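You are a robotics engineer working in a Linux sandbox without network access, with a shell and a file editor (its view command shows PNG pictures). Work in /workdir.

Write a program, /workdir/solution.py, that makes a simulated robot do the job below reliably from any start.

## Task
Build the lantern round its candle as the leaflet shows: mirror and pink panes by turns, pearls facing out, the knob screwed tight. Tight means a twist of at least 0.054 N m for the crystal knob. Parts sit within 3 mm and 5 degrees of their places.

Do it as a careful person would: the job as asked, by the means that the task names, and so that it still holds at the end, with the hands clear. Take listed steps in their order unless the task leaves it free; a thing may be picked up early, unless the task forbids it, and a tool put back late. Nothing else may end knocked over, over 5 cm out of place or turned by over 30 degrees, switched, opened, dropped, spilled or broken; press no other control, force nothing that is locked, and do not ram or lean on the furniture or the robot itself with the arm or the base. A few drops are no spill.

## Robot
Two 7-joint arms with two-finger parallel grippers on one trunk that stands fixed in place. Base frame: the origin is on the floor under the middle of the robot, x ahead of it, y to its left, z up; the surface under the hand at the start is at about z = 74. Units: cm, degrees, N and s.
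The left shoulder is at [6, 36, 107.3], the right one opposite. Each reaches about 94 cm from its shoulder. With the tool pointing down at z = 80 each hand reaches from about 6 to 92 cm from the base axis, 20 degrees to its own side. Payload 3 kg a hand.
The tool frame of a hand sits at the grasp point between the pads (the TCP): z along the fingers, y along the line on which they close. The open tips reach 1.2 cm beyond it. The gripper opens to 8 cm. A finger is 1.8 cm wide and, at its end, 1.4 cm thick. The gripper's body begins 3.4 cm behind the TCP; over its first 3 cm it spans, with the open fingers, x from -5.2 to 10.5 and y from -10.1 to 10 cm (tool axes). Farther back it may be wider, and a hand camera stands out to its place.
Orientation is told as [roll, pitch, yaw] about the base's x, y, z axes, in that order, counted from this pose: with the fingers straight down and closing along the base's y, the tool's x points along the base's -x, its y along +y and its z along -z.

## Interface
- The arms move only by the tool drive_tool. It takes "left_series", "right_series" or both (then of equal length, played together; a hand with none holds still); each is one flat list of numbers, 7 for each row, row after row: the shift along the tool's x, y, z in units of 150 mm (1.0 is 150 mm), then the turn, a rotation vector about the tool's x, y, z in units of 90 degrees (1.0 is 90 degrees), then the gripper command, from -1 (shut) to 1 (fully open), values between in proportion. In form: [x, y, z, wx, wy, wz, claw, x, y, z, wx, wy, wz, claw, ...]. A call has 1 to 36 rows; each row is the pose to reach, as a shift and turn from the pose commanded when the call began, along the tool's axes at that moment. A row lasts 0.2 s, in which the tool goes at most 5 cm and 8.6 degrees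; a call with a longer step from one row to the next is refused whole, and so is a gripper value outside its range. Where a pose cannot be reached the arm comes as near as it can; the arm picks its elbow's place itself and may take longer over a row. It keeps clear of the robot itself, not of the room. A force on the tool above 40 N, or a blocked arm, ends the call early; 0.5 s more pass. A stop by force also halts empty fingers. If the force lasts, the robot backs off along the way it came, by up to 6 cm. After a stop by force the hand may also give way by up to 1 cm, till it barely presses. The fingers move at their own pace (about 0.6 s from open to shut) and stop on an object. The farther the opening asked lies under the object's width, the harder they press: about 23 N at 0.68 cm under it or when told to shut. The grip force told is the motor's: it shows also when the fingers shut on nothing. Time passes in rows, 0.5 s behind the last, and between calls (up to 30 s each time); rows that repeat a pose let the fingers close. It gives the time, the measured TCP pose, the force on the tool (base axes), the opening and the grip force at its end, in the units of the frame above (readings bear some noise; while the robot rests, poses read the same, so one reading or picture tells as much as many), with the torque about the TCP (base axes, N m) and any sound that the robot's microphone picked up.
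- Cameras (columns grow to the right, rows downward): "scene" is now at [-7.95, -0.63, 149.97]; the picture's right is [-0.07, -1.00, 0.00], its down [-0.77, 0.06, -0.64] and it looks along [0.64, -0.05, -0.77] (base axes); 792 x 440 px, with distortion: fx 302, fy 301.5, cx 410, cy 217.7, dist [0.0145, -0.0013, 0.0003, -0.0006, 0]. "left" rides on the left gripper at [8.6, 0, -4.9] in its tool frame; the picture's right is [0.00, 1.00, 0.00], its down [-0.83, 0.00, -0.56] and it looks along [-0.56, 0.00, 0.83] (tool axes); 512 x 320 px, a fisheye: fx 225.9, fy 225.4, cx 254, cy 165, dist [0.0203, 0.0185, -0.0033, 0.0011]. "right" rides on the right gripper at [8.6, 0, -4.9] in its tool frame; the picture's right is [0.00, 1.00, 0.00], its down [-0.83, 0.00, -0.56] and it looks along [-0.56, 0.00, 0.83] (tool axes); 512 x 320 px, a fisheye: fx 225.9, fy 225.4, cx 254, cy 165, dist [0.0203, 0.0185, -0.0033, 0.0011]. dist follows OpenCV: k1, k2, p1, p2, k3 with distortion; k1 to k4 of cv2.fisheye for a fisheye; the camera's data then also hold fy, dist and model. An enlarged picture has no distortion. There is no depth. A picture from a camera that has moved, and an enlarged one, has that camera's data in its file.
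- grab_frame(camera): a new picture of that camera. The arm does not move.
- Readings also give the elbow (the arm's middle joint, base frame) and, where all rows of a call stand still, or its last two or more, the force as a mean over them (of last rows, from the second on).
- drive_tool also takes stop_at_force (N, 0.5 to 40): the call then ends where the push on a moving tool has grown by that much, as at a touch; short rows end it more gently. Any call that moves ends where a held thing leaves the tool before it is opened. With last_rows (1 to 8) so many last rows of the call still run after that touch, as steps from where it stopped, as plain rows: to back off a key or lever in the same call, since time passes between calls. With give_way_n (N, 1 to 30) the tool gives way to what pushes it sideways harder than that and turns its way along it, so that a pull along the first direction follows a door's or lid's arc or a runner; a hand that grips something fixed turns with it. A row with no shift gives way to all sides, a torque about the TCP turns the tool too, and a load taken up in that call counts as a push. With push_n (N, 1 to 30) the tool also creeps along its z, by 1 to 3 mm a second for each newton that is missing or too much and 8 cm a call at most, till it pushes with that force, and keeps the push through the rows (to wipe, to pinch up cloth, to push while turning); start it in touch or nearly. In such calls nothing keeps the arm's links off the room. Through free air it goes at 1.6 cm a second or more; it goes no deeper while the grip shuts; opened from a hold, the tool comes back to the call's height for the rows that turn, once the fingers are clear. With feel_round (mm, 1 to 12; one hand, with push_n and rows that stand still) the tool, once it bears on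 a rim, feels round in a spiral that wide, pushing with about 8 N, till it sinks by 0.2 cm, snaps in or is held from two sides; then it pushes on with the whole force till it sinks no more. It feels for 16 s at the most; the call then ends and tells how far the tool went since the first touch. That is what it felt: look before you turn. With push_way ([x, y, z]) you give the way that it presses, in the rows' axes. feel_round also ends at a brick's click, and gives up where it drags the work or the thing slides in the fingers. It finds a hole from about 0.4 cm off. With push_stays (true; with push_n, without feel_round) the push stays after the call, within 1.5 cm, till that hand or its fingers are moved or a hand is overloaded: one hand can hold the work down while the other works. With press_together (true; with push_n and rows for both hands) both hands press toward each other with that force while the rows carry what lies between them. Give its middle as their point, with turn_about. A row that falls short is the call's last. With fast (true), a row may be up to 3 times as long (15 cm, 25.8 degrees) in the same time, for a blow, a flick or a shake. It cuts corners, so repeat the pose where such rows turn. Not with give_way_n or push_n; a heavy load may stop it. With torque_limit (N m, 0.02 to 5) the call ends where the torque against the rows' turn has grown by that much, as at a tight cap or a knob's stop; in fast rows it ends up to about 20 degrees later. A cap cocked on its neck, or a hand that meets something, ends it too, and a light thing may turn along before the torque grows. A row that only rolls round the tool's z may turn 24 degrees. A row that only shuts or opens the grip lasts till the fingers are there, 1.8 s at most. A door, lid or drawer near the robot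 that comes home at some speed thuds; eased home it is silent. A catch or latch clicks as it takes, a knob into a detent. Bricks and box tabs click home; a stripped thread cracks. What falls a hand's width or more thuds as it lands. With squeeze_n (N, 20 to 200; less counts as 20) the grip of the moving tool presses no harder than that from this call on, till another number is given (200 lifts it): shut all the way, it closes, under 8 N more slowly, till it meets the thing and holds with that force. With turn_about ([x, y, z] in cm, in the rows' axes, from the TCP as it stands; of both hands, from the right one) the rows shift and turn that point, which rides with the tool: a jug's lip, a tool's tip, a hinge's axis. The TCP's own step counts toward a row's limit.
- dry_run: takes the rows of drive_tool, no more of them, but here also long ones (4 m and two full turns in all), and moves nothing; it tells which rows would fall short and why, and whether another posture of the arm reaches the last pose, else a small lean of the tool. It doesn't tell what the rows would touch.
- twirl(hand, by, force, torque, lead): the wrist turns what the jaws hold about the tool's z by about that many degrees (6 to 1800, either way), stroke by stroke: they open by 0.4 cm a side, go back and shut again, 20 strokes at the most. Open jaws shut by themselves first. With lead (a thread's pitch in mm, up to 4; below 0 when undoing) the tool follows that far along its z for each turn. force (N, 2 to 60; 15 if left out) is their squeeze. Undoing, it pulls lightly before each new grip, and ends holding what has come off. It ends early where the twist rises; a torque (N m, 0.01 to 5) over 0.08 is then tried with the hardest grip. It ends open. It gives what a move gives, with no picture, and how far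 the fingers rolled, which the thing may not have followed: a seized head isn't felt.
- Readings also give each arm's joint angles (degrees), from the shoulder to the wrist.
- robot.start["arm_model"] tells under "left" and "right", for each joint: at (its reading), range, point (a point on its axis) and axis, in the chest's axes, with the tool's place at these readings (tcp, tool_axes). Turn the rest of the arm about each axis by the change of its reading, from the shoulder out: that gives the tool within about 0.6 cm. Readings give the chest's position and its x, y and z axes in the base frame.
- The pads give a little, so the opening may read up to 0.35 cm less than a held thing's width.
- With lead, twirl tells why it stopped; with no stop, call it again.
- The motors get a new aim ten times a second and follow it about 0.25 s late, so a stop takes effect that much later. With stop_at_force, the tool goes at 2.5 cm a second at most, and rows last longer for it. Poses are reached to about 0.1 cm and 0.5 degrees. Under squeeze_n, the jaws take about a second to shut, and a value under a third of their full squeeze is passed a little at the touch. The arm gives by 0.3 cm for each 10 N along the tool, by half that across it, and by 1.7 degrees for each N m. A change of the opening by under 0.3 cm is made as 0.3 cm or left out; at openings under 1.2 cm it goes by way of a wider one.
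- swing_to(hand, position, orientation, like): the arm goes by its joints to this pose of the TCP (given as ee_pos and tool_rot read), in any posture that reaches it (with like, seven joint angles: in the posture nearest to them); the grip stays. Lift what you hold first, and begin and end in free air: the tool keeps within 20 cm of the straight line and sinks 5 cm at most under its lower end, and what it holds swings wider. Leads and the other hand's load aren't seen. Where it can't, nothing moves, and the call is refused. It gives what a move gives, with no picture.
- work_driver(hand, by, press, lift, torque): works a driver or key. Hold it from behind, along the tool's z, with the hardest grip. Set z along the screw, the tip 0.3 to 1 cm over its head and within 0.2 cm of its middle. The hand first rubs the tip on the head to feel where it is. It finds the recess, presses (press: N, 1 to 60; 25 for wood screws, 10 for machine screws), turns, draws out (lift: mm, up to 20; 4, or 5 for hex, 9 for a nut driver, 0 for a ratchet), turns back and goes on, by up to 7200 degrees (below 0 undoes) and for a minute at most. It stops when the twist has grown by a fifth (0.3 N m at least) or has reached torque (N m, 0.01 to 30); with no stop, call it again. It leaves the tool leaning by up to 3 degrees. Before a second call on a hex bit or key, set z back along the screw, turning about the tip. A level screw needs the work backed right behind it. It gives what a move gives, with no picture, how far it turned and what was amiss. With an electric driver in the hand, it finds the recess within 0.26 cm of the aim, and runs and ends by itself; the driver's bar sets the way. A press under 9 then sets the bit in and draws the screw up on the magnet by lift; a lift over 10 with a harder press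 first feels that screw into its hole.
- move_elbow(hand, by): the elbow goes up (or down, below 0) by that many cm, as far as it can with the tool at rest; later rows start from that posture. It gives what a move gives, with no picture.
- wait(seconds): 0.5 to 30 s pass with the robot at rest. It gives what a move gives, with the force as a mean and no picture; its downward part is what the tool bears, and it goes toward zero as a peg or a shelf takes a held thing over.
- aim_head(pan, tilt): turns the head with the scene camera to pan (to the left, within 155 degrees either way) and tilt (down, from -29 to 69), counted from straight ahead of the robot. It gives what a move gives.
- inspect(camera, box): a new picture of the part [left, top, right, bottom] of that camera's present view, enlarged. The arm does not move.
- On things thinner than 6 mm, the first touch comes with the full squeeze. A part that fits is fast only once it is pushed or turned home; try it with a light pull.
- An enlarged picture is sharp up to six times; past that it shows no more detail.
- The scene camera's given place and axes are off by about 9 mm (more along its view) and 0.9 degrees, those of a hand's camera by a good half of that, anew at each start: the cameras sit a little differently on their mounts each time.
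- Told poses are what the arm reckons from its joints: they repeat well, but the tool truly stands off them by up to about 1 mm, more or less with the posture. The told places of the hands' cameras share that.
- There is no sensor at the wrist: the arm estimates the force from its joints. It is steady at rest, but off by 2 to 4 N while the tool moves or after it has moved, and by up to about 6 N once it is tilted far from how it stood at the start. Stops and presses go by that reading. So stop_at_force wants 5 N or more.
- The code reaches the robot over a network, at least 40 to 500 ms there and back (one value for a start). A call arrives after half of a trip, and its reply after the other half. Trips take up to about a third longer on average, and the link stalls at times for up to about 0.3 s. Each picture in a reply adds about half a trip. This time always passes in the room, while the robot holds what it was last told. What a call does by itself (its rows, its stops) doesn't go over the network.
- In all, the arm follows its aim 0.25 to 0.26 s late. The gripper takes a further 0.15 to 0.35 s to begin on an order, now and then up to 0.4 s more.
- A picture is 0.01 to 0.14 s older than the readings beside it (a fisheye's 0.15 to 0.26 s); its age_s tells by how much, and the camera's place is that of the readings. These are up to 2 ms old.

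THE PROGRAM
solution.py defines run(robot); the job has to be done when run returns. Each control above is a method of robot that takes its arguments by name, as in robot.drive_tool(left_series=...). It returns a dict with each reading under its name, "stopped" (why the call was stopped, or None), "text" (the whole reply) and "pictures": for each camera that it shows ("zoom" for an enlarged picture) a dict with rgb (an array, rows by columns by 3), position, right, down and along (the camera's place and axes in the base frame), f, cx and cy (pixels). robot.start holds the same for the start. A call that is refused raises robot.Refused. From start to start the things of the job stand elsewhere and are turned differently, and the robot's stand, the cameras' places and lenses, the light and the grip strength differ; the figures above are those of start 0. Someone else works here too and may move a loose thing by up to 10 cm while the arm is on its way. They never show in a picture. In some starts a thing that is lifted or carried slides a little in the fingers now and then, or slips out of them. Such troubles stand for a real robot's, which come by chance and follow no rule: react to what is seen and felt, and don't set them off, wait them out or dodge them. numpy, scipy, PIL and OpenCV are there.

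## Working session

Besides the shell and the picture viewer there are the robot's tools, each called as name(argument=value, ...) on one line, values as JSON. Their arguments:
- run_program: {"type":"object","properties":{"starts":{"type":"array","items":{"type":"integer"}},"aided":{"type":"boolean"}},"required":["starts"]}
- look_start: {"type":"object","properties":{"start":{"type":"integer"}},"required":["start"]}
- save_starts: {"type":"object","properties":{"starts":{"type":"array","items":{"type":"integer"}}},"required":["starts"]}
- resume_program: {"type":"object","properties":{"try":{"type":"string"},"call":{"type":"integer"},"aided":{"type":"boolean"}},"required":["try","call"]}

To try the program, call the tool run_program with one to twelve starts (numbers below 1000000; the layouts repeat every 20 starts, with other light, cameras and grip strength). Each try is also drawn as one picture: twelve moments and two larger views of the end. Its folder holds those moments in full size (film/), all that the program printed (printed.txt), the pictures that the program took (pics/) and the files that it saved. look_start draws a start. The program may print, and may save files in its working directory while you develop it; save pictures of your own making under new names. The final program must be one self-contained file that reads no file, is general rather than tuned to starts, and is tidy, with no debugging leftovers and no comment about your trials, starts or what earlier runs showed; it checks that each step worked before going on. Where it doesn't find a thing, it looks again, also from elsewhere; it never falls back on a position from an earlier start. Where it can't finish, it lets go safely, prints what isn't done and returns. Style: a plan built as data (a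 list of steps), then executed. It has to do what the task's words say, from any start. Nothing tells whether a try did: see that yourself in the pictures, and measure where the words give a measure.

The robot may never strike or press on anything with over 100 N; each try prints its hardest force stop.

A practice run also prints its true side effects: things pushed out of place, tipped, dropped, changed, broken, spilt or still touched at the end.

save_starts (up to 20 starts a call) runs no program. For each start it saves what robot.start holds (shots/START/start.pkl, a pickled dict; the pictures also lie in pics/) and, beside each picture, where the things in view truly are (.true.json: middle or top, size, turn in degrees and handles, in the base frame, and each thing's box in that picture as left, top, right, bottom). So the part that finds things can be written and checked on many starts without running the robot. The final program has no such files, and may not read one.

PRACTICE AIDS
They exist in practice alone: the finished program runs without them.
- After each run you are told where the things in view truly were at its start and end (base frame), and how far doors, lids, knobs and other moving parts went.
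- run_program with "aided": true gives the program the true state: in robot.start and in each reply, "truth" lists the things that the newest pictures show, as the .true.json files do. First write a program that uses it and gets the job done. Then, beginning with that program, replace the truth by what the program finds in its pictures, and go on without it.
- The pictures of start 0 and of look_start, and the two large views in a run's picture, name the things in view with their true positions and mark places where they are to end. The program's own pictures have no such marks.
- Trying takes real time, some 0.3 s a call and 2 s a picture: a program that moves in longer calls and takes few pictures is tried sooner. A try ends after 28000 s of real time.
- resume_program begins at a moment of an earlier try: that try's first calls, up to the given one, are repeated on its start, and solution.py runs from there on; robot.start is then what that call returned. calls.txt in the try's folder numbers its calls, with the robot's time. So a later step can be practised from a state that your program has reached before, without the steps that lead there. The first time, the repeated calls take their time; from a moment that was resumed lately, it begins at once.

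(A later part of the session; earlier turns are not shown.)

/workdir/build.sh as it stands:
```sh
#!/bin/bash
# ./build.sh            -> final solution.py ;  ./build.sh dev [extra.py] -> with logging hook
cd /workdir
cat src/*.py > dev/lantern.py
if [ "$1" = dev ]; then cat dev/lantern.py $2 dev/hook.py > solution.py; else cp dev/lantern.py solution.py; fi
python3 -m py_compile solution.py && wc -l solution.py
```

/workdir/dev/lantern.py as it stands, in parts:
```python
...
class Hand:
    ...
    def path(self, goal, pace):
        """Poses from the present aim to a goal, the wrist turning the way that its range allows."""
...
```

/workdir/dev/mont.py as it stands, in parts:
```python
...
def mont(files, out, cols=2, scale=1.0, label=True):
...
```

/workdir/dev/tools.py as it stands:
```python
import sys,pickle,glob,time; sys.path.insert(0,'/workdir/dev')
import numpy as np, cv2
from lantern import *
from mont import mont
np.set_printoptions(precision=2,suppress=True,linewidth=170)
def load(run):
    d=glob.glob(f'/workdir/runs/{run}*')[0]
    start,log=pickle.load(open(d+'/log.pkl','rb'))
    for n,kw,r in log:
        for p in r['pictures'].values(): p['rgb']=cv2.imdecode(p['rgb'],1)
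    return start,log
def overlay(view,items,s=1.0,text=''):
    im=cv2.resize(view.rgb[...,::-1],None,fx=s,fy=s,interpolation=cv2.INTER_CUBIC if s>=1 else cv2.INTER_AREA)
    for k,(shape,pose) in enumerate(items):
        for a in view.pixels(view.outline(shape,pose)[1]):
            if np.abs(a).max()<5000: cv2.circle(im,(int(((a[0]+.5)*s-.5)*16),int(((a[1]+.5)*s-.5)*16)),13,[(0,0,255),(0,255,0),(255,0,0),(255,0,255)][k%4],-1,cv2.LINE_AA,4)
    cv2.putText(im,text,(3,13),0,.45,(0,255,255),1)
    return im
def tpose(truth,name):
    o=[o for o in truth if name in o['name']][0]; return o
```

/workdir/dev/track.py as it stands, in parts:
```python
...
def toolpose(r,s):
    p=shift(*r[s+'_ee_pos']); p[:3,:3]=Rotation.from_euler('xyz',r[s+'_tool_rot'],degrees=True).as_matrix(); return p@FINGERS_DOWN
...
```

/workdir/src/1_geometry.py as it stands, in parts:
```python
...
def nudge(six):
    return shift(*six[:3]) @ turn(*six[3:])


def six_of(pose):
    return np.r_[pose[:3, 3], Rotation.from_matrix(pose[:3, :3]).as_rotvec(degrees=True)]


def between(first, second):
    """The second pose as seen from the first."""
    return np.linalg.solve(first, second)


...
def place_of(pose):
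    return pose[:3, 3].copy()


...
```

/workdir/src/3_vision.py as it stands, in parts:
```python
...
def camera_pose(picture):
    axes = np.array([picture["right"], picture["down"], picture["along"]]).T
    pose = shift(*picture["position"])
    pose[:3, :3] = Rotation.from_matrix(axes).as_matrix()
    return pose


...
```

```bash
cd /workdir && cat dev/e6.py dev/e8.py dev/e5.py dev/track.py; cat dev/mont.py; head -c 2500 layouts.txt
```

```text
def run(robot):
    link = Link(robot); L, R = Hand(link, 'left'), Hand(link, 'right')
    T = {o['name']: o for o in robot.start['truth']}
    def look(h, P, half):
        c = h.tool @ h.mount
        r = link.call('inspect', camera=h.side, box=h.camera.box(c, [np.array(P) + half * s * c[:3, k] for k in (0, 1) for s in (1, -1)]))
        return r
    def state(h, tag):
        print(tag, 't', link.readings['time_s'], 'pos', place_of(h.tool), 'F', h.reading('contact_force'), 'M', h.reading('moment'), 'open', h.opening, 'grip', h.reading('finger_force'))
    def best(h, place, yaws):
        return min(yaws, key=lambda y: h.strain(tool_at(place, y)))
    def park(h): h.travel(tool_at((42, h.sign * 45, 106), 0), 102)
    def observe(h, P):
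        # observer: from own side, camera looks 30 deg below level
        bearing = heading(np.array(P) - np.array([P[0] - 8, P[1] + h.sign * 30, 0]))
        h.travel(h.viewpoint(P, 38, bearing, -15, 45), 102, rest=2)
    F = shift(*T['lantern frame']['centre'][:2], 74) @ turn(z=T['lantern frame']['yaw']); fy = T['lantern frame']['yaw']
    S = shift(*T['pane stand']['centre'][:2], 74) @ turn(z=T['pane stand']['yaw']); sy = T['pane stand']['yaw']
    park(L)
    observe(L, place_of(F) + 10 * Z)
    C = np.array([*T['pillar candle']['centre'][:2], 75 + 7.15 - 0.7])
    yaw = best(R, place_of(F), [fy + 60 * k for k in range(6)])
    R.gap = 6.5
    R.travel(tool_at(C + 4 * Z, yaw), 98)
    print('short', R.feel(tool_at(C, yaw))); R.fingers(0); state(R, 'candle gripped')
    P = np.array([*place_of(F)[:2], 75 + 7.15 - 0.7])
    R.travel(tool_at(P + 10 * Z, yaw), 96, rest=2); look(L, place_of(F) + 10 * Z, 12)
    print('short', R.feel(tool_at(P - 0.5 * Z, yaw))); state(R, 'candle down'); look(L, place_of(F) + 8 * Z, 12)
    R.fingers(6.0); R.move(tool_at(P + 14 * Z, yaw)); look(L, place_of(F) + 6 * Z, 10)
    park(L); park(R)
    observe(R, place_of(F) + 10 * Z)
    slots = [(x, y) for x in (-4, 4) for y in (-6, 0, 6)]
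    for n, (slot, k) in enumerate(zip(slots, (0, 2, 4, 1, 3, 5))):
        phi = fy + 30 + 60 * k
        G = carry(S, (*slot, 11.2 - 1.0)); P = place_of(F) + 4.8 * toward(phi) + (11.6 - 1.0) * Z
        flip = min((0, 180), key=lambda f: max(L.strain(tool_at(G, sy + f)), L.strain(tool_at(P, phi + 90 + f))))
        L.gap = 2.5
        L.travel(tool_at(G + 3.5 * Z, sy + flip), 98)
        print('short', L.feel(tool_at(G, sy + flip))); L.fingers(0); state(L, f'pane {n} gripped')
        L.move(tool_at(G + 3 * Z, sy + flip), 1.5)
        L.travel(tool_at(P + 10 * Z, phi + 90 + flip), 98, rest=2); look(R, P + 2 * Z, 10); state(L, 'hover')
        print('short', L.feel(tool_at(P - 0.5 * Z, phi + 90 + flip))); state(L, 'pane down')
        L.fingers(1.4); L.move(tool_at(P + 12 * Z, phi + 90 + flip)); look(R, place_of(F) + 6 * Z, 10)
    park(R); park(L); observe(L, place_of(F) + 12 * Z)
    o = T['lantern roof']; G = np.array([*o['centre'][:2], 75 + 6.35])
    ry = best(R, G, [o['yaw'] + 60 * k for k in range(6)])
    R.gap = 5
    R.travel(tool_at(G + 4 * Z, ry), 98); print('short', R.feel(tool_at(G, ry))); R.fingers(0); state(R, 'roof gripped')
    P = place_of(F) + (10 + 6.35) * Z
    R.travel(tool_at(P + 3.5 * Z, yaw), 98, rest=2); look(L, place_of(F) + 13 * Z, 10)
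    print('short', R.feel(tool_at(P - 3 * Z, yaw))); state(R, 'roof down'); look(L, place_of(F) + 13 * Z, 10)
    top = place_of(R.tool)[2] + 1.35
    R.fingers(5); R.move(tool_at(P + 8 * Z, yaw)); look(L, place_of(F) + 13 * Z, 10)
    G = np.array([*T['crystal knob']['centre'][:2], 75 + 2.35])
    ky = R.easy_yaw(G)
    R.travel(tool_at(G + 4 * Z, ky), 98); print('short', R.feel(tool_at(G, ky))); R.fingers(0); state(R, 'knob gripped')
    P = np.array([*place_of(F)[:2], top + 2.35]); ky = R.easy_yaw(P)
    R.travel(tool_at(P + 1 * Z, ky), 98, rest=2); look(L, P - 1.5 * Z, 4)
    print('short', R.feel(tool_at(P - 1.5 * Z, ky), 5, 0.2)); state(R, 'knob down'); look(L, P - 1.5 * Z, 4)
    for k in range(3):
        r = link.call('twirl', hand='right', by=1200, force=15, torque=0.07, lead=1.0); R.aim = R.tool; state(R, 'twirl'); look(L, P - 1.5 * Z, 4)
        print(r['text'][-600:])
    R.gap = 5; R.move(placed(R.tool, P + 10 * Z)); look(L, P - 1.5 * Z, 4); look(L, place_of(F) + 9 * Z, 12)


def run(robot):
    import time
    link = Link(robot); L, R = Hand(link, 'left'), Hand(link, 'right')
    print('wall', time.time())
    def T(name, near=None):
        c = [o for o in PROXY.truth if name in o['name']]
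        if not c: raise Trouble('no truth ' + name)
        return c[0] if near is None else min(c, key=lambda o: np.linalg.norm(np.array(o['centre']) - near))
    def state(h, tag):
        print(tag, PROXY.n, 't', link.readings['time_s'], 'pos', place_of(h.tool), 'open', h.opening, 'grip', h.reading('finger_force'))
    def best(h, place, yaws):
        return min(yaws, key=lambda y: h.strain(tool_at(place, y)))
    def park(h): h.travel(tool_at((42, h.sign * 45, 106), 0), 102)
    def pose(name):
        o = T(name); return shift(*o['centre'][:2], 74) @ turn(z=o['yaw']), o['yaw']
    def approach(h, f, height=98, up=4):
        for k in range(3):
            G = f()
            h.travel(shift(z=up) @ G, height)
            if np.abs(six_of(between(G, f()))).max() < 0.5: break
            print('   moved while on the way', place_of(G), place_of(f()))
        print('short', round(h.feel(G), 2)); h.fingers(0); state(h, 'gripped')
        return G
    def candle():
        F, fy = pose('frame'); yaw = best(R, place_of(F), [fy + 60 * k for k in range(6)])
        R.gap = 6.5
        approach(R, lambda: tool_at([*T('candle')['centre'][:2], 75 + 7.15 - 0.7], yaw), up=5)
        F, fy = pose('frame'); P = np.array([*place_of(F)[:2], 75.2 + 7.15 - 0.7])
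        R.travel(tool_at(P + 10 * Z, yaw), 96, rest=2)
        print('short', R.feel(tool_at(P - 0.5 * Z, yaw))); state(R, 'candle down')
        R.fingers(6.0); R.move(tool_at(P + 14 * Z, yaw))
    def pane(slot, k):
        F, fy = pose('frame'); S, sy = pose('pane stand'); phi = fy + 30 + 60 * k
        G = carry(S, (*slot, 11.2 - 1.0)); P = place_of(F) + 4.8 * toward(phi) + (11.8 - 1.0) * Z
        flip = min((0, 180), key=lambda f: max(L.strain(tool_at(G, sy + f)), L.strain(tool_at(P, phi + 90 + f))))
        L.gap = 2.5
        G = approach(L, lambda: tool_at(carry(pose('pane stand')[0], (*slot, 10.2)), pose('pane stand')[1] + flip), up=3.5)
        L.move(shift(z=3) @ G, 1.5)
        L.travel(tool_at(P + 10 * Z, phi + 90 + flip), 98, rest=2); state(L, 'hover')
        print('short', L.feel(tool_at(P - 0.5 * Z, phi + 90 + flip))); state(L, 'pane down')
        L.fingers(1.4); L.move(tool_at(P + 12 * Z, phi + 90 + flip))
    def roof():
        F, fy = pose('frame'); yaw = best(R, place_of(F), [fy + 60 * k for k in range(6)])
        def f():
            o = T('lantern roof'); G = np.array([*o['centre'][:2], o['centre'][2] + 2.55]); yaws = [o['yaw'] + 60 * k for k in range(6)]
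            if o['tilt'] > 3:
                M, my = pose('roof stand'); q = carry(np.linalg.inv(M), G)
                d = M[:3, 0] * np.sign(q[0]) if abs(q[0]) - 8.5 > abs(q[1]) - 12 else M[:3, 1] * np.sign(q[1])
                G = G + 0.35 * d
                yaws = sorted(yaws, key=lambda y: -abs(toward(y + 90) @ d))[:2]
            return tool_at(G, best(R, G, yaws))
        R.gap = 5; approach(R, f)
        P = place_of(pose('frame')[0]) + (9.2 + 6.4) * Z
        R.travel(tool_at(P + 4 * Z, yaw), 98, rest=2); print(T('lantern roof'))
        print('short', R.feel(tool_at(P - 0.5 * Z, yaw))); state(R, 'roof down')
        R.fingers(5); R.move(tool_at(P + 8 * Z, yaw)); print(T('lantern roof'))
    def knob():
        R.gap = 4.5
        if T('knob')['tilt'] > 30:
            def f():
                o = T('knob'); a = o['yaw'] + 180
                return tool_at(np.array(o['centre']) + 0.49 * toward(a) + 0.35 * Z, a + 180, -22)
            approach(R, f); print(T('knob'))
            R.move(shift(z=10) @ R.aim, 2)
            P = place_of(pose('roof stand')[0]) + (1 + 2.35 + 0.2) * Z + 2 * Y
            put = tool_at(P, 100, 52)
            R.travel(shift(z=2.5) @ put, 90, rest=1); print(T('knob'), R.reading('joint angles'))
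            print('short', R.feel(shift(z=-0.4) @ put, 5, 0.2)); state(R, 'knob stood'); print(T('knob'))
            R.fingers(4.5); R.move(R.aim @ shift(z=-5), 2); print(T('knob'))
            R.move(shift(z=8) @ R.aim)
        if T('knob')['tilt'] > 30: return
        approach(R, lambda: tool_at(np.array(T('knob')['centre']) + 0.6 * Z, R.easy_yaw(T('knob')['centre'])))
        P = np.array([*T('lantern roof')['centre'][:2], 93.0]); ky = R.easy_yaw(P)
        R.travel(tool_at(P + 1.5 * Z, ky), 98, rest=2); print(T('knob'))
        print('short', R.feel(tool_at(P - 0.6 * Z, ky), 5, 0.2)); state(R, 'knob down'); print(T('knob'))
        R.fingers(4.5); R.move(shift(z=6) @ R.aim); print(T('knob'))
    slots = [(x, y) for x in (-4, 4) for y in (-6, 0, 6)]
    steps = [('park', lambda: (park(L), park(R), link.call('grab_frame', camera='scene'))), ('candle', candle), ('park', lambda: park(R))] + [(f'pane {k}', lambda s=s, k=k: pane(s, k)) for s, k in zip(slots, (0, 2, 4, 1, 3, 5))] + [('park', lambda: park(L)), ('roof', roof), ('knob', knob)]
    for name, f in steps:
        print('==', name, PROXY.n)
        try: f()
        except Trouble as t:
            print('TROUBLE', t)
            for h in (L, R):
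                try: h.aim = h.tool; h.move(placed(h.aim, [*place_of(h.aim)[:2], max(100, h.aim[2, 3])]))
                except Trouble as t: print('again', t)
    print('wall', time.time())
def run(robot):
    link = Link(robot); L, R = Hand(link, 'left'), Hand(link, 'right')
    scene = Camera('scene', robot.start['pictures']['scene'])
    T = {o['name']: o for o in robot.start['truth']}
    for h in (L, R): h.travel(tool_at((42, h.sign * 50, 108), 0), 104)
    told = camera_pose(scene.lens)
    for y0, y1 in ((-58, 48), (-58, 12), (-24, 48)):
        link.call('inspect', camera='scene', box=scene.box(told, [(x, y, z) for x in (30, 80) for y in (y0, y1) for z in (74, 86)]))
    K = np.array(T['crystal knob']['centre'])
    def look(h, P, half):
        c = h.tool @ h.mount
        link.call('inspect', camera=h.side, box=h.camera.box(c, [P + half * s * c[:3, k] for k in (0, 1) for s in (1, -1)]))
    R.travel(R.viewpoint(K, 36, 0), 100, rest=2); look(R, K, 16)
    R.travel(R.viewpoint(K, 24, 0), 95, rest=2); look(R, K, 4.5)
    R.travel(R.viewpoint(K, 24, 100), 95, rest=2); look(R, K, 4.5)
import sys; sys.path.insert(0,'/workdir/dev')
from tools import *
def toolpose(r,s):
    p=shift(*r[s+'_ee_pos']); p[:3,:3]=Rotation.from_euler('xyz',r[s+'_tool_rot'],degrees=True).as_matrix(); return p@FINGERS_DOWN
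def track(run):
    st,log=load(run); prev=st['truth']; last=st; held={}
    for i,(n,kw,r) in enumerate(log):
        if 'left_ee_pos' in r: last=r
        tr=r.get('truth')
        if not tr: continue
        tools={s:toolpose(last,s) for s in ('left','right')}
        now={}
        for s,t in tools.items():
            if last[s+'_finger_force']>8 and last[s+'_opening']>0.1:
                c=[o for o in tr if any(k in o['name'] for k in ('candle','mirror','pink','lantern roof','knob'))]
                exp={'pillar candle':2.1,'mirror pane':4.3,'pink pane':4.3,'lantern roof':2.5,'crystal knob':.6}
                o=min(c,key=lambda o:np.linalg.norm(carry(np.linalg.inv(t),o['centre'])-[0,0,exp[o['name']]]))
                now[s]=(o['name'],carry(np.linalg.inv(t),o['centre']),o['tilt'],o)
                if s in held and held[s][0]==o['name'] and (np.linalg.norm(now[s][1]-held[s][1])>0.22 or (abs(o['tilt']-held[s][2])>2 and 'knob' not in o['name'])):
                    print(f'  [{i+1}] t{last["time_s"]} in hand {o["name"]}: {held[s][1]} tilt {held[s][2]} -> {now[s][1]} tilt {o["tilt"]} z {t[2,3]:.1f}', (r.get('stopped') or '')[:40])
            elif s in held and kw.get(s+'_series',[0]*7)[6]<-.99: print(f'  [{i+1}] t{last["time_s"]} LOST {held[s][0]} z {tools[s][2,3]:.1f}', r.get('stopped'))
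        for o in tr:
            if any(o is v[3] for v in now.values()): continue
            c=[p for p in prev if p['name']==o['name']]
            if not c or ('pane' in o['name'] and 'stand' not in o['name'] and len(c)<3): continue
            p=min(c,key=lambda p:np.linalg.norm(np.array(p['centre'])-o['centre']))
            d=np.array(o['centre'])-p['centre']
            if np.linalg.norm(d)>0.35:
                dist={s:round(float(np.linalg.norm(place_of(t)-p['centre'])),1) for s,t in tools.items()}
                print(f'  [{i+1}] t{last["time_s"]} moved {o["name"]} {d} yaw {p["yaw"]}->{o["yaw"]} tilt {p["tilt"]}->{o["tilt"]} hands {dist}')
        held=now; prev=tr
if __name__=='__main__':
    import os
    for d in sorted(glob.glob(f'/workdir/runs/{sys.argv[1]}*')):
        print(os.path.basename(d)); track(os.path.basename(d))
import sys, cv2, numpy as np
def mont(files, out, cols=2, scale=1.0, label=True):
    ims=[cv2.imread(f) if isinstance(f,str) else f for f in files]
    ims=[cv2.resize(i,None,fx=scale,fy=scale,interpolation=cv2.INTER_AREA if scale<1 else cv2.INTER_CUBIC) for i in ims]
    H=max(i.shape[0] for i in ims); W=max(i.shape[1] for i in ims)
    rows=(len(ims)+cols-1)//cols
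    M=np.zeros((rows*H,cols*W,3),np.uint8)
    for k,i in enumerate(ims):
        r,c=divmod(k,cols); M[r*H:r*H+i.shape[0],c*W:c*W+i.shape[1]]=i
        if label and isinstance(files[k],str): cv2.putText(M,'/'.join(files[k].split('/')[-3::2])[-28:],(c*W+3,r*H+12),0,0.4,(0,255,255),1)
    cv2.imwrite(out,M)
if __name__=='__main__':
    mont(sys.argv[4:],sys.argv[1],int(sys.argv[2]),float(sys.argv[3]))
--- 0 [49.91, 18.64, 104.92] [63.66, -25.54, 106.82] [-4.2, 50.4]
   lantern frame [57.9, -9.0, 79.0] [13.9, 12.0, 10.0] -22.0 0 [74.0, 84.0]
   pillar candle [43.4, -28.9, 79.3] [4.5, 4.5, 8.7] -86.0 0 [75.0, 83.7]
   mirror pane [53.5, 18.3, 79.9] [4.6, 0.7, 10.6] -112.0 0 [74.6, 85.2]
   pink pane [50.5, 10.9, 79.9] [4.6, 0.7, 10.6] -112.0 0 [74.6, 85.2]
   mirror pane [48.0, 20.6, 79.9] [4.6, 0.7, 10.6] -112.0 0 [74.6, 85.2]
   pink pane [44.9, 13.2, 79.9] [4.6, 0.7, 10.6] -112.0 0 [74.6, 85.2]
   mirror pane [42.4, 22.9, 79.9] [4.6, 0.7, 10.6] -112.0 0 [74.6, 85.2]
   pink pane [39.4, 15.5, 79.9] [4.6, 0.7, 10.6] -112.0 0 [74.6, 85.2]
   lantern roof [57.1, -26.7, 78.8] [13.6, 11.8, 7.7] -14.0 0 [75.0, 82.7]
   crystal knob [43.5, -40.8, 76.2] [2.7, 2.8, 3.7] 44.0 80 [74.6, 77.9]
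   pane stand [46.6, 16.8, 75.3] [16.0, 18.0, 2.6] -112.0 0 [74.0, 76.6]
   roof stand [51.2, -32.3, 74.9] [17.0, 24.0, 1.8] -86.0 0 [74.0, 75.8]
   lantern leaflet [85.4, 15.9, 87.3] [42.0, 19.3, 26.5] -77.0 0 [74.0, 100.5]
--- 1 [61.81, 30.46, 103.06] [51.02, -16.7, 108.36] [-2.2, 47.2]
   lantern frame [61.2, -2.5, 79.0] [13.9, 12.0, 10.0] 3.0 0 [74.0, 84.0]
   pillar candle [50.3, -23.0, 79.3] [4.5, 4.5, 8.7] -91.0 0 [75.0, 83.7]
   mirror pane [60.1, 21.5, 79.9] [4.6, 0.7, 10.6] -95.0 0 [74.6, 85.2]
   pink pane [59.4, 13.5, 79.9] [4.6, 0.7, 10.6] -95.0 0 [74.6, 85.2]
   mirror pane [54.1, 22.0, 79.9] [4.6, 0.7, 10.6] -95.0 0 [74.6, 85.2]
   pink pane [53.4, 14.0, 79.9] [4.6, 0.7, 10.6] -95.0 0 [74.6, 85.2]
   mirror pane [48.1, 22.5, 79.9] [4.6, 0.7, 10.6] -95.0 0 [74.6, 85.2]
   pink pane [47.4, 14.5, 79.9] [4.6, 0.7, 10.6] -95.0 0 [74.6, 85.2]
   lantern roof [61.2, -20.6, 78.8] [13.6, 11.8, 7.7] -96.0 0 [75.0, 82.7]
   crystal knob [48.8, -32.4, 76.2] [2.7, 2.8, 3.7] -64.0 80 [74.6, 77.9]
   pane stand [53.9, 18.0, 75.3] [16.0, 18.0, 2.6] -95.0 0 [74.0, 76.6]
   lantern leaflet [90.6, 22.3, 87.3] [42.0, 19.3, 26.5] -90.0 0 [74.0, 100.5]
   roof stand [57.8, -27.1, 74.9] [17.0, 24.0, 1.8] -91.0 0 [74.0, 75.8]
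--- 2 [48.31, 21.37, 107.9] [62.33, -23.05, 107.88] [-9.7, 50.8]
   lantern frame [48.9, -9.6, 79.0] [13.9, 12.0, 10.0] 160.0 0 [74.0, 84.0]
   pillar candle [43.1, -39.5, 79.3] [4.5, 4.5, 8.7] -74.0 0 [75.0, 83.7]
   mirror pane [51.8, 15.6, 79.9] [4.6, 0.7, 10.6] -92.0 0 [74.6, 85.2]
   pink pane [51.5, 7.6, 79.9] [4.6, 0.7, 10.6] -92.0 0 [74.6, 85.2]
   mirror pane [45.8, 15.9, 79.9] [4.6, 0.7, 10.6] -92.0 0 [74.6, 85.2]
   pink pane [45.5, 7.9, 79.9] [4.6, 0.
```

View /workdir/start0/pics/000_scene.png

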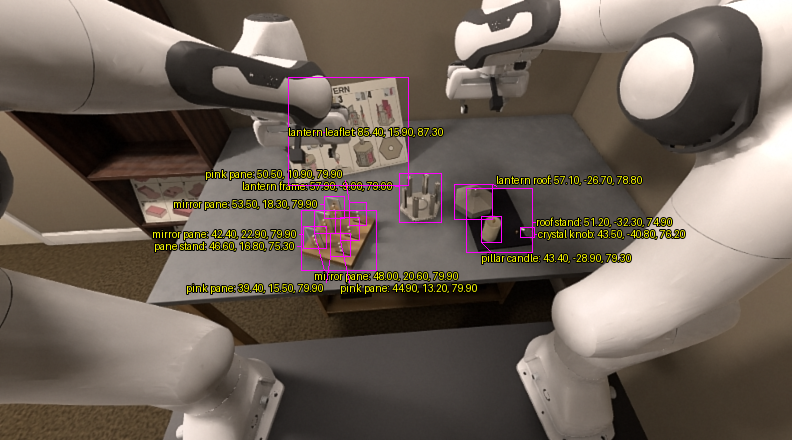

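```bash
cd /workdir && echo 'def run(robot): pass' > src/5_job.py && ./build.sh dev && python3 - <<'E'
import sys; sys.path.insert(0,'dev')
from tools import *
st,log=load('009')
ims=[]
for i,(n,kw,r) in enumerate(log):
    if 'zoom' in r['pictures']:
        p=r['pictures']['zoom']; ims.append(p['rgb'][...,::-1].copy()); 
        print(i,n,kw,p['rgb'].shape,round(p['f']), np.round(p['position'],1))
mont([cv2.resize(ims[k],(400,400)) for k in (0,2,3,5,11,13,14,15,17,18,19,21)],'/tmp/m.png',4,1.0)
print(st.keys()); print(log[3][2].keys()); print(log[3][2]['pictures'].keys())
print([ (n, list(r['pictures'].keys())) for n,kw,r in log[:12]])
print(st['truth'][0])
E
```

```text
747 solution.py
10 inspect {'camera': 'left', 'box': [184, 135, 323, 272]} (512, 512, 3) 749 [ 49.5  33.5 103. ]
12 inspect {'camera': 'left', 'box': [186, 128, 321, 262]} (512, 512, 3) 783 [ 49.5  33.5 103. ]
15 inspect {'camera': 'left', 'box': [198, 132, 309, 241]} (512, 512, 3) 986 [ 49.5  33.5 103. ]
31 inspect {'camera': 'right', 'box': [168, 163, 285, 277]} (512, 512, 3) 877 [ 49.5 -30.  103.1]
35 inspect {'camera': 'right', 'box': [198, 131, 309, 241]} (512, 512, 3) 986 [ 49.5 -30.  103.1]
45 inspect {'camera': 'right', 'box': [215, 172, 327, 280]} (512, 512, 3) 924 [ 49.5 -30.  103.1]
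49 inspect {'camera': 'right', 'box': [198, 131, 308, 241]} (512, 512, 3) 995 [ 49.5 -30.  103.1]
59 inspect {'camera': 'right', 'box': [195, 137, 330, 269]} (512, 512, 3) 774 [ 49.5 -30.  103.1]
63 inspect {'camera': 'right', 'box': [198, 131, 309, 241]} (512, 512, 3) 986 [ 49.5 -30.  103.1]
73 inspect {'camera': 'right', 'box': [190, 176, 301, 281]} (512, 512, 3) 936 [ 49.5 -30.  103.1]
77 inspect {'camera': 'right', 'box': [198, 131, 309, 241]} (512, 512, 3) 986 [ 49.5 -30.  103.1]
87 inspect {'camera': 'right', 'box': [220, 154, 343, 274]} (512, 512, 3) 837 [ 49.5 -30.  103.1]
91 inspect {'camera': 'right', 'box': [198, 131, 309, 241]} (512, 512, 3) 986 [ 49.5 -30.  103.1]
101 inspect {'camera': 'right', 'box': [168, 142, 299, 271]} (512, 512, 3) 792 [ 49.5 -30.  103.1]
105 inspect {'camera': 'right', 'box': [198, 131, 309, 241]} (512, 512, 3) 986 [ 49.5 -30.  103.1]
118 inspect {'camera': 'left', 'box': [194, 152, 313, 267]} (512, 512, 3) 888 [ 49.4  33.6 104.9]
120 inspect {'camera': 'left', 'box': [195, 152, 313, 267]} (512, 512, 3) 896 [ 49.4  33.6 104.9]
123 inspect {'camera': 'left', 'box': [194, 152, 313, 267]} (512, 512, 3) 888 [ 49.4  33.6 104.9]
131 inspect {'camera': 'left', 'box': [228, 214, 280, 263]} (512, 512, 3) 1910 [ 49.4  33.5 104.9]
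133 inspect {'camera': 'left', 'box': [228, 214, 280, 263]} (512, 512, 3) 1910 [ 49.4  33.5 104.9]
135 inspect {'camera': 'left', 'box': [228, 214, 280, 263]} (512, 512, 3) 1910 [ 49.4  33.5 104.9]
137 inspect {'camera': 'left', 'box': [228, 214, 280, 263]} (512, 512, 3) 1910 [ 49.4  33.5 104.9]
139 inspect {'camera': 'left', 'box': [228, 214, 280, 263]} (512, 512, 3) 1910 [ 49.4  33.5 104.9]
141 inspect {'camera': 'left', 'box': [228, 214, 280, 263]} (512, 512, 3) 1910 [ 49.4  33.5 104.9]
142 inspect {'camera': 'left', 'box': [187, 124, 321, 256]} (512, 512, 3) 796 [ 49.4  33.5 104.9]
dict_keys(['stopped', 'text', 'time_s', 'left_ee_pos', 'left_tool_rot', 'left_contact_force', 'left_moment', 'left_opening', 'left_finger_force', 'left_joint angles', 'left_elbow', 'right_ee_pos', 'right_tool_rot', 'right_contact_force', 'right_moment', 'right_opening', 'right_finger_force', 'right_joint angles', 'right_elbow', 'chest position', 'chest axes', 'head pan, tilt', 'truth', 'pictures', 'arm_model'])
dict_keys(['stopped', 'text', 'time_s', 'left_ee_pos', 'left_tool_rot', 'left_contact_force', 'left_moment', 'left_opening', 'left_finger_force', 'left_joint angles', 'left_elbow', 'right_ee_pos', 'right_tool_rot', 'right_contact_force', 'right_moment', 'right_opening', 'right_finger_force', 'right_joint angles', 'right_elbow', "right joints allow a turn about the tool's z of", 'chest position', 'chest axes', 'head pan, tilt', 'truth', 'pictures'])
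dict_keys([])
[('drive_tool', []), ('drive_tool', []), ('drive_tool', []), ('drive_tool', []), ('drive_tool', []), ('drive_tool', []), ('drive_tool', []), ('drive_tool', []), ('drive_tool', []), ('drive_tool', []), ('inspect', ['zoom']), ('drive_tool', [])]
{'name': 'lantern frame', 'centre': [58.0, 1.8, 79.0], 'size': [13.9, 12.0, 10.0], 'yaw': -33.0, 'tilt': 0, 'foot_top_z': [74.0, 84.0]}
```

View /tmp/m.png

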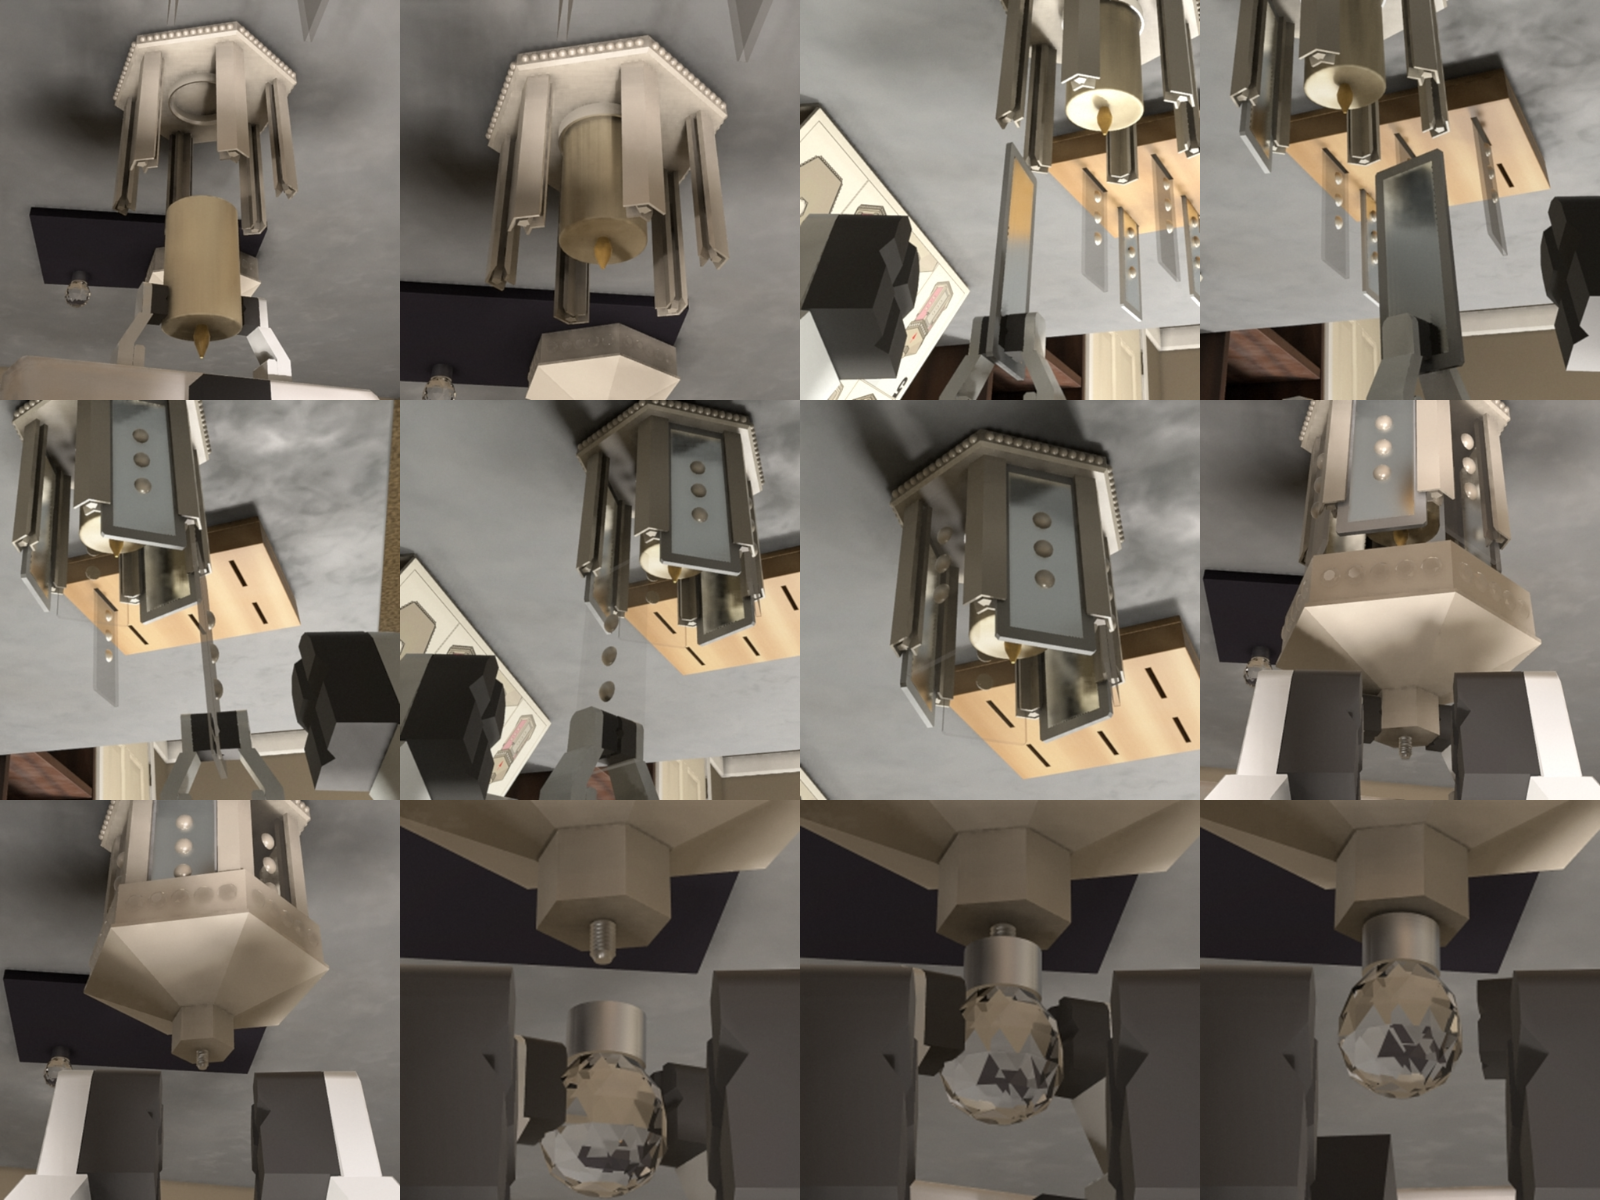

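```bash
cd /workdir && python3 - <<'E'
import sys; sys.path.insert(0,'dev')
from tools import *
from track import toolpose
st,log=load('012_start20')
for s in ('left',):
    aim=toolpose(st,s)
    for i,(n,kw,r) in enumerate(log[:75]):
        if n=='drive_tool' and s+'_series' in kw:
            rows=np.array(kw[s+'_series']).reshape(-1,7)
            aim=aim@nudge(rows[-1,:6]*[15,15,15,90,90,90]); t=toolpose(r,s)
            m=six_of(between(aim,t)); w=np.r_[aim[:3,:3]@m[:3],aim[:3,:3]@m[3:]]
            print(i,len(rows),'F' if 'stop_at_force' in kw else ' ',place_of(t).round(1),w,(r['stopped'] or '')[:20])
            if r['stopped'] or np.linalg.norm(m[:3])>.5 or np.linalg.norm(m[3:])>1.5: aim=t
st,log=load('007_start4')
last=st
for i,(n,kw,r) in enumerate(log):
    if 'left_ee_pos' in r: last=r
    if n=='inspect' and kw['camera']!='scene':
        s=kw['camera']; mount=between(toolpose(st,s),camera_pose(st['pictures'][s]))
        print(i,six_of(between(toolpose(last,s),camera_pose(r['pictures']['zoom'])@np.linalg.inv(mount))), list(r.keys()))
E
```

```text
0 8   [ 42.  45. 106.] [-0.05 -0.02 -0.03 -0.2  -0.1  -0.  ] 
16 9   [42.5 22.7 98. ] [-0.05 -0.04 -0.04  0.04  0.09  0.2 ] 
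17 3   [42.4 22.7 87.8] [-0.09 -0.06  0.08 -0.06  0.13 -0.1 ] 
18 7 F [42.5 22.7 84.2] [-0.05 -0.03 -0.01 -0.06  0.13 -0.  ] 
19 3   [42.5 22.7 84.2] [-0.03 -0.03 -0.02 -0.06  0.13 -0.1 ] 
20 2   [42.5 22.7 87.2] [-0.04 -0.02 -0.05 -0.11  0.26 -0.  ] 
21 3   [42.5 22.8 97.9] [-0.04  0.02 -0.08 -0.11  0.26 -0.  ] 
22 19   [62.6 -8.3 98. ] [-0.04  0.04 -0.02  0.03 -0.2   0.2 ] 
23 3   [62.7 -8.3 94.8] [ 0.01  0.01 -0.02  0.01 -0.1   0.2 ] 
24 21 F [62.6 -8.3 84.8] [-0.01  0.02  0.46  0.11 -0.08  0.2 ] stopped in row 21 (l
25 3   [62.6 -8.3 84.8] [-0.01  0.01 -0.01 -0.   -0.   -0.  ] 
26 4   [62.7 -8.3 96.8] [ 0.06  0.05 -0.02 -0.03  0.2   0.1 ] 
27 1   [62.7 -8.3 98. ] [ 0.02  0.   -0.02 -0.03  0.2  -0.4 ] 
28 9   [48.2 20.6 97.9] [ 0.12  0.09 -0.09 -0.37  0.15 -0.3 ] 
29 3   [48.2 20.5 87.7] [ 0.12 -0.03  0.02 -0.11  0.26 -0.2 ] 
30 7 F [48.2 20.5 84.2] [ 0.13  0.01 -0.04 -0.11  0.26 -0.2 ] 
31 3   [48.2 20.5 84.2] [ 0.13  0.02 -0.04 -0.11  0.26 -0.2 ] 
32 2   [48.1 20.5 87.1] [ 0.03  0.   -0.13 -0.2   0.3  -0.2 ] 
33 3   [48.2 20.6 98. ] [ 0.11  0.05 -0.01 -0.2   0.3  -0.2 ] 
34 7   [55.  -5.2 98. ] [ 0.07 -0.02 -0.01 -0.2   0.1  -0.1 ] 
35 3   [55.  -5.2 94.8] [ 0.01 -0.   -0.02 -0.2   0.1  -0.1 ] 
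36 21 F [55.  -5.2 84.7] [ 0.02 -0.02  0.43 -0.2   0.1  -0.1 ] stopped in row 21 (l
37 3   [55.  -5.2 84.7] [ 0.  0.  0. -0. -0. -0.] 
38 4   [54.9 -5.2 96.8] [-0.02  0.06  0.    0.12 -0.16 -0.1 ] 
39 1   [54.9 -5.2 98. ] [-0.06 -0.02 -0.01  0.12 -0.16 -0.2 ] 
40 6   [53.7 18.3 98. ] [ 0.02  0.01  0.04 -0.3  -0.2  -0.1 ] 
41 3   [53.7 18.2 87.7] [ 0.01 -0.01  0.02  0.09 -0.04 -0.1 ] 
42 7 F [53.7 18.3 84.2] [ 0.01  0.01 -0.01 -0.    0.   -0.1 ] 
43 3   [53.7 18.3 84.2] [ 0.01  0.01  0.01 -0.    0.   -0.1 ] 
44 2   [53.7 18.3 87.2] [ 0.04  0.07 -0.03  0.04  0.09 -0.1 ] 
45 3   [53.6 18.2 98. ] [-0.02 -0.03 -0.    0.04  0.09  0.  ] 
46 12   [ 56.1 -13.5  98. ] [ 0.03 -0.06 -0.02  0.06 -0.13  0.  ] 
47 3   [ 56.1 -13.4  94.8] [-0.01  0.05  0.   -0.04 -0.09 -0.1 ] 
48 21 F [ 56.  -13.5  84.8] [-0.07 -0.01  0.51 -0.04 -0.09 -0.1 ] stopped in row 21 (l
49 3   [ 56.  -13.4  84.8] [-0.    0.01  0.   -0.    0.    0.  ] 
50 3   [ 56.1 -13.4  96.8] [ 0.04  0.01  0.02 -0.04 -0.09 -0.1 ] 
51 1   [ 56.1 -13.4  98. ] [-0.01  0.02  0.01 -0.04 -0.09 -0.1 ] 
52 12   [39.6 15.3 98.1] [ 0.01 -0.03  0.08 -0.13 -0.05 -0.3 ] 
53 3   [39.6 15.3 87.8] [ 0.02 -0.06  0.1   0.17  0.15 -0.2 ] 
54 7 F [39.6 15.4 84.2] [ 0.01  0.03  0.05  0.08  0.19 -0.2 ] 
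55 3   [39.6 15.4 84.3] [ 0.02  0.03  0.06  0.08  0.19 -0.2 ] 
56 2   [39.6 15.3 87.3] [ 0.03 -0.01  0.08  0.08  0.19 -0.2 ] 
57 3   [39.5 15.4 98.1] [-0.01  0.01  0.07  0.08  0.19 -0.2 ] 
58 12   [59.8 -4.6 98. ] [ 0.15 -0.02 -0.03  0.17  0.15 -0.  ] 
59 3   [59.8 -4.6 94.8] [ 0.05 -0.02  0.03  0.2   0.24  0.2 ] 
60 21 F [59.8 -4.6 84.9] [ 0.05 -0.    0.57  0.17  0.15  0.1 ] stopped in row 21 (l
61 3   [59.7 -4.6 84.9] [-0.01 -0.    0.    0.   -0.    0.  ] 
62 3   [59.7 -4.6 96.8] [-0.03 -0.   -0.02  0.06 -0.13  0.1 ] 
63 1   [59.6 -4.6 98. ] [-0.06 -0.01  0.    0.06 -0.13  0.1 ] 
64 12   [45.1 13.2 98. ] [-0.02  0.07 -0.04 -0.02 -0.32  0.1 ] 
65 3   [45.1 13.1 87.7] [-0.04 -0.02 -0.03 -0.26 -0.11 -0.2 ] 
66 7 F [45.1 13.1 84.2] [-0.01  0.03 -0.04 -0.26 -0.11 -0.1 ] 
67 3   [45.1 13.1 84.2] [-0.01  0.04 -0.04 -0.26 -0.11 -0.1 ] 
68 2   [45.1 13.2 87.1] [-0.02  0.08 -0.06 -0.22 -0.02 -0.1 ] 
69 3   [45.  13.2 98. ] [-0.05  0.08 -0.01 -0.26 -0.11 -0.1 ] 
70 7   [53.1 -9.6 98. ] [-0.02  0.04 -0.02 -0.17 -0.23  0.  ] 
71 3   [53.1 -9.7 94.8] [-0.02 -0.   -0.02 -0.18 -0.13  0.  ] 
72 21 F [53.1 -9.6 84.8] [-0.05  0.02  0.46 -0.18 -0.13  0.  ] stopped in row 21 (l
73 3   [53.1 -9.6 84.8] [ 0.  0.  0. -0.  0.  0.] 
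74 4   [53.2 -9.7 96.8] [ 0.09  0.01 -0.01  0.09  0.11  0.  ] 
6 [ 0.02  0.    0.01 -0.03  0.01 -0.01] ['stopped', 'text', '2.29 times; it has an f, cx and cy of its own', 'truth', 'pictures']
9 [-0.   -0.01  0.02 -0.02 -0.    0.08] ['stopped', 'text', '5.76 times; it has an f, cx and cy of its own', 'truth', 'pictures']
13 [-0.05 -0.1   0.01 -0.   -0.13  0.01] ['stopped', 'text', '5.91 times; it has an f, cx and cy of its own', 'truth', 'pictures']
```

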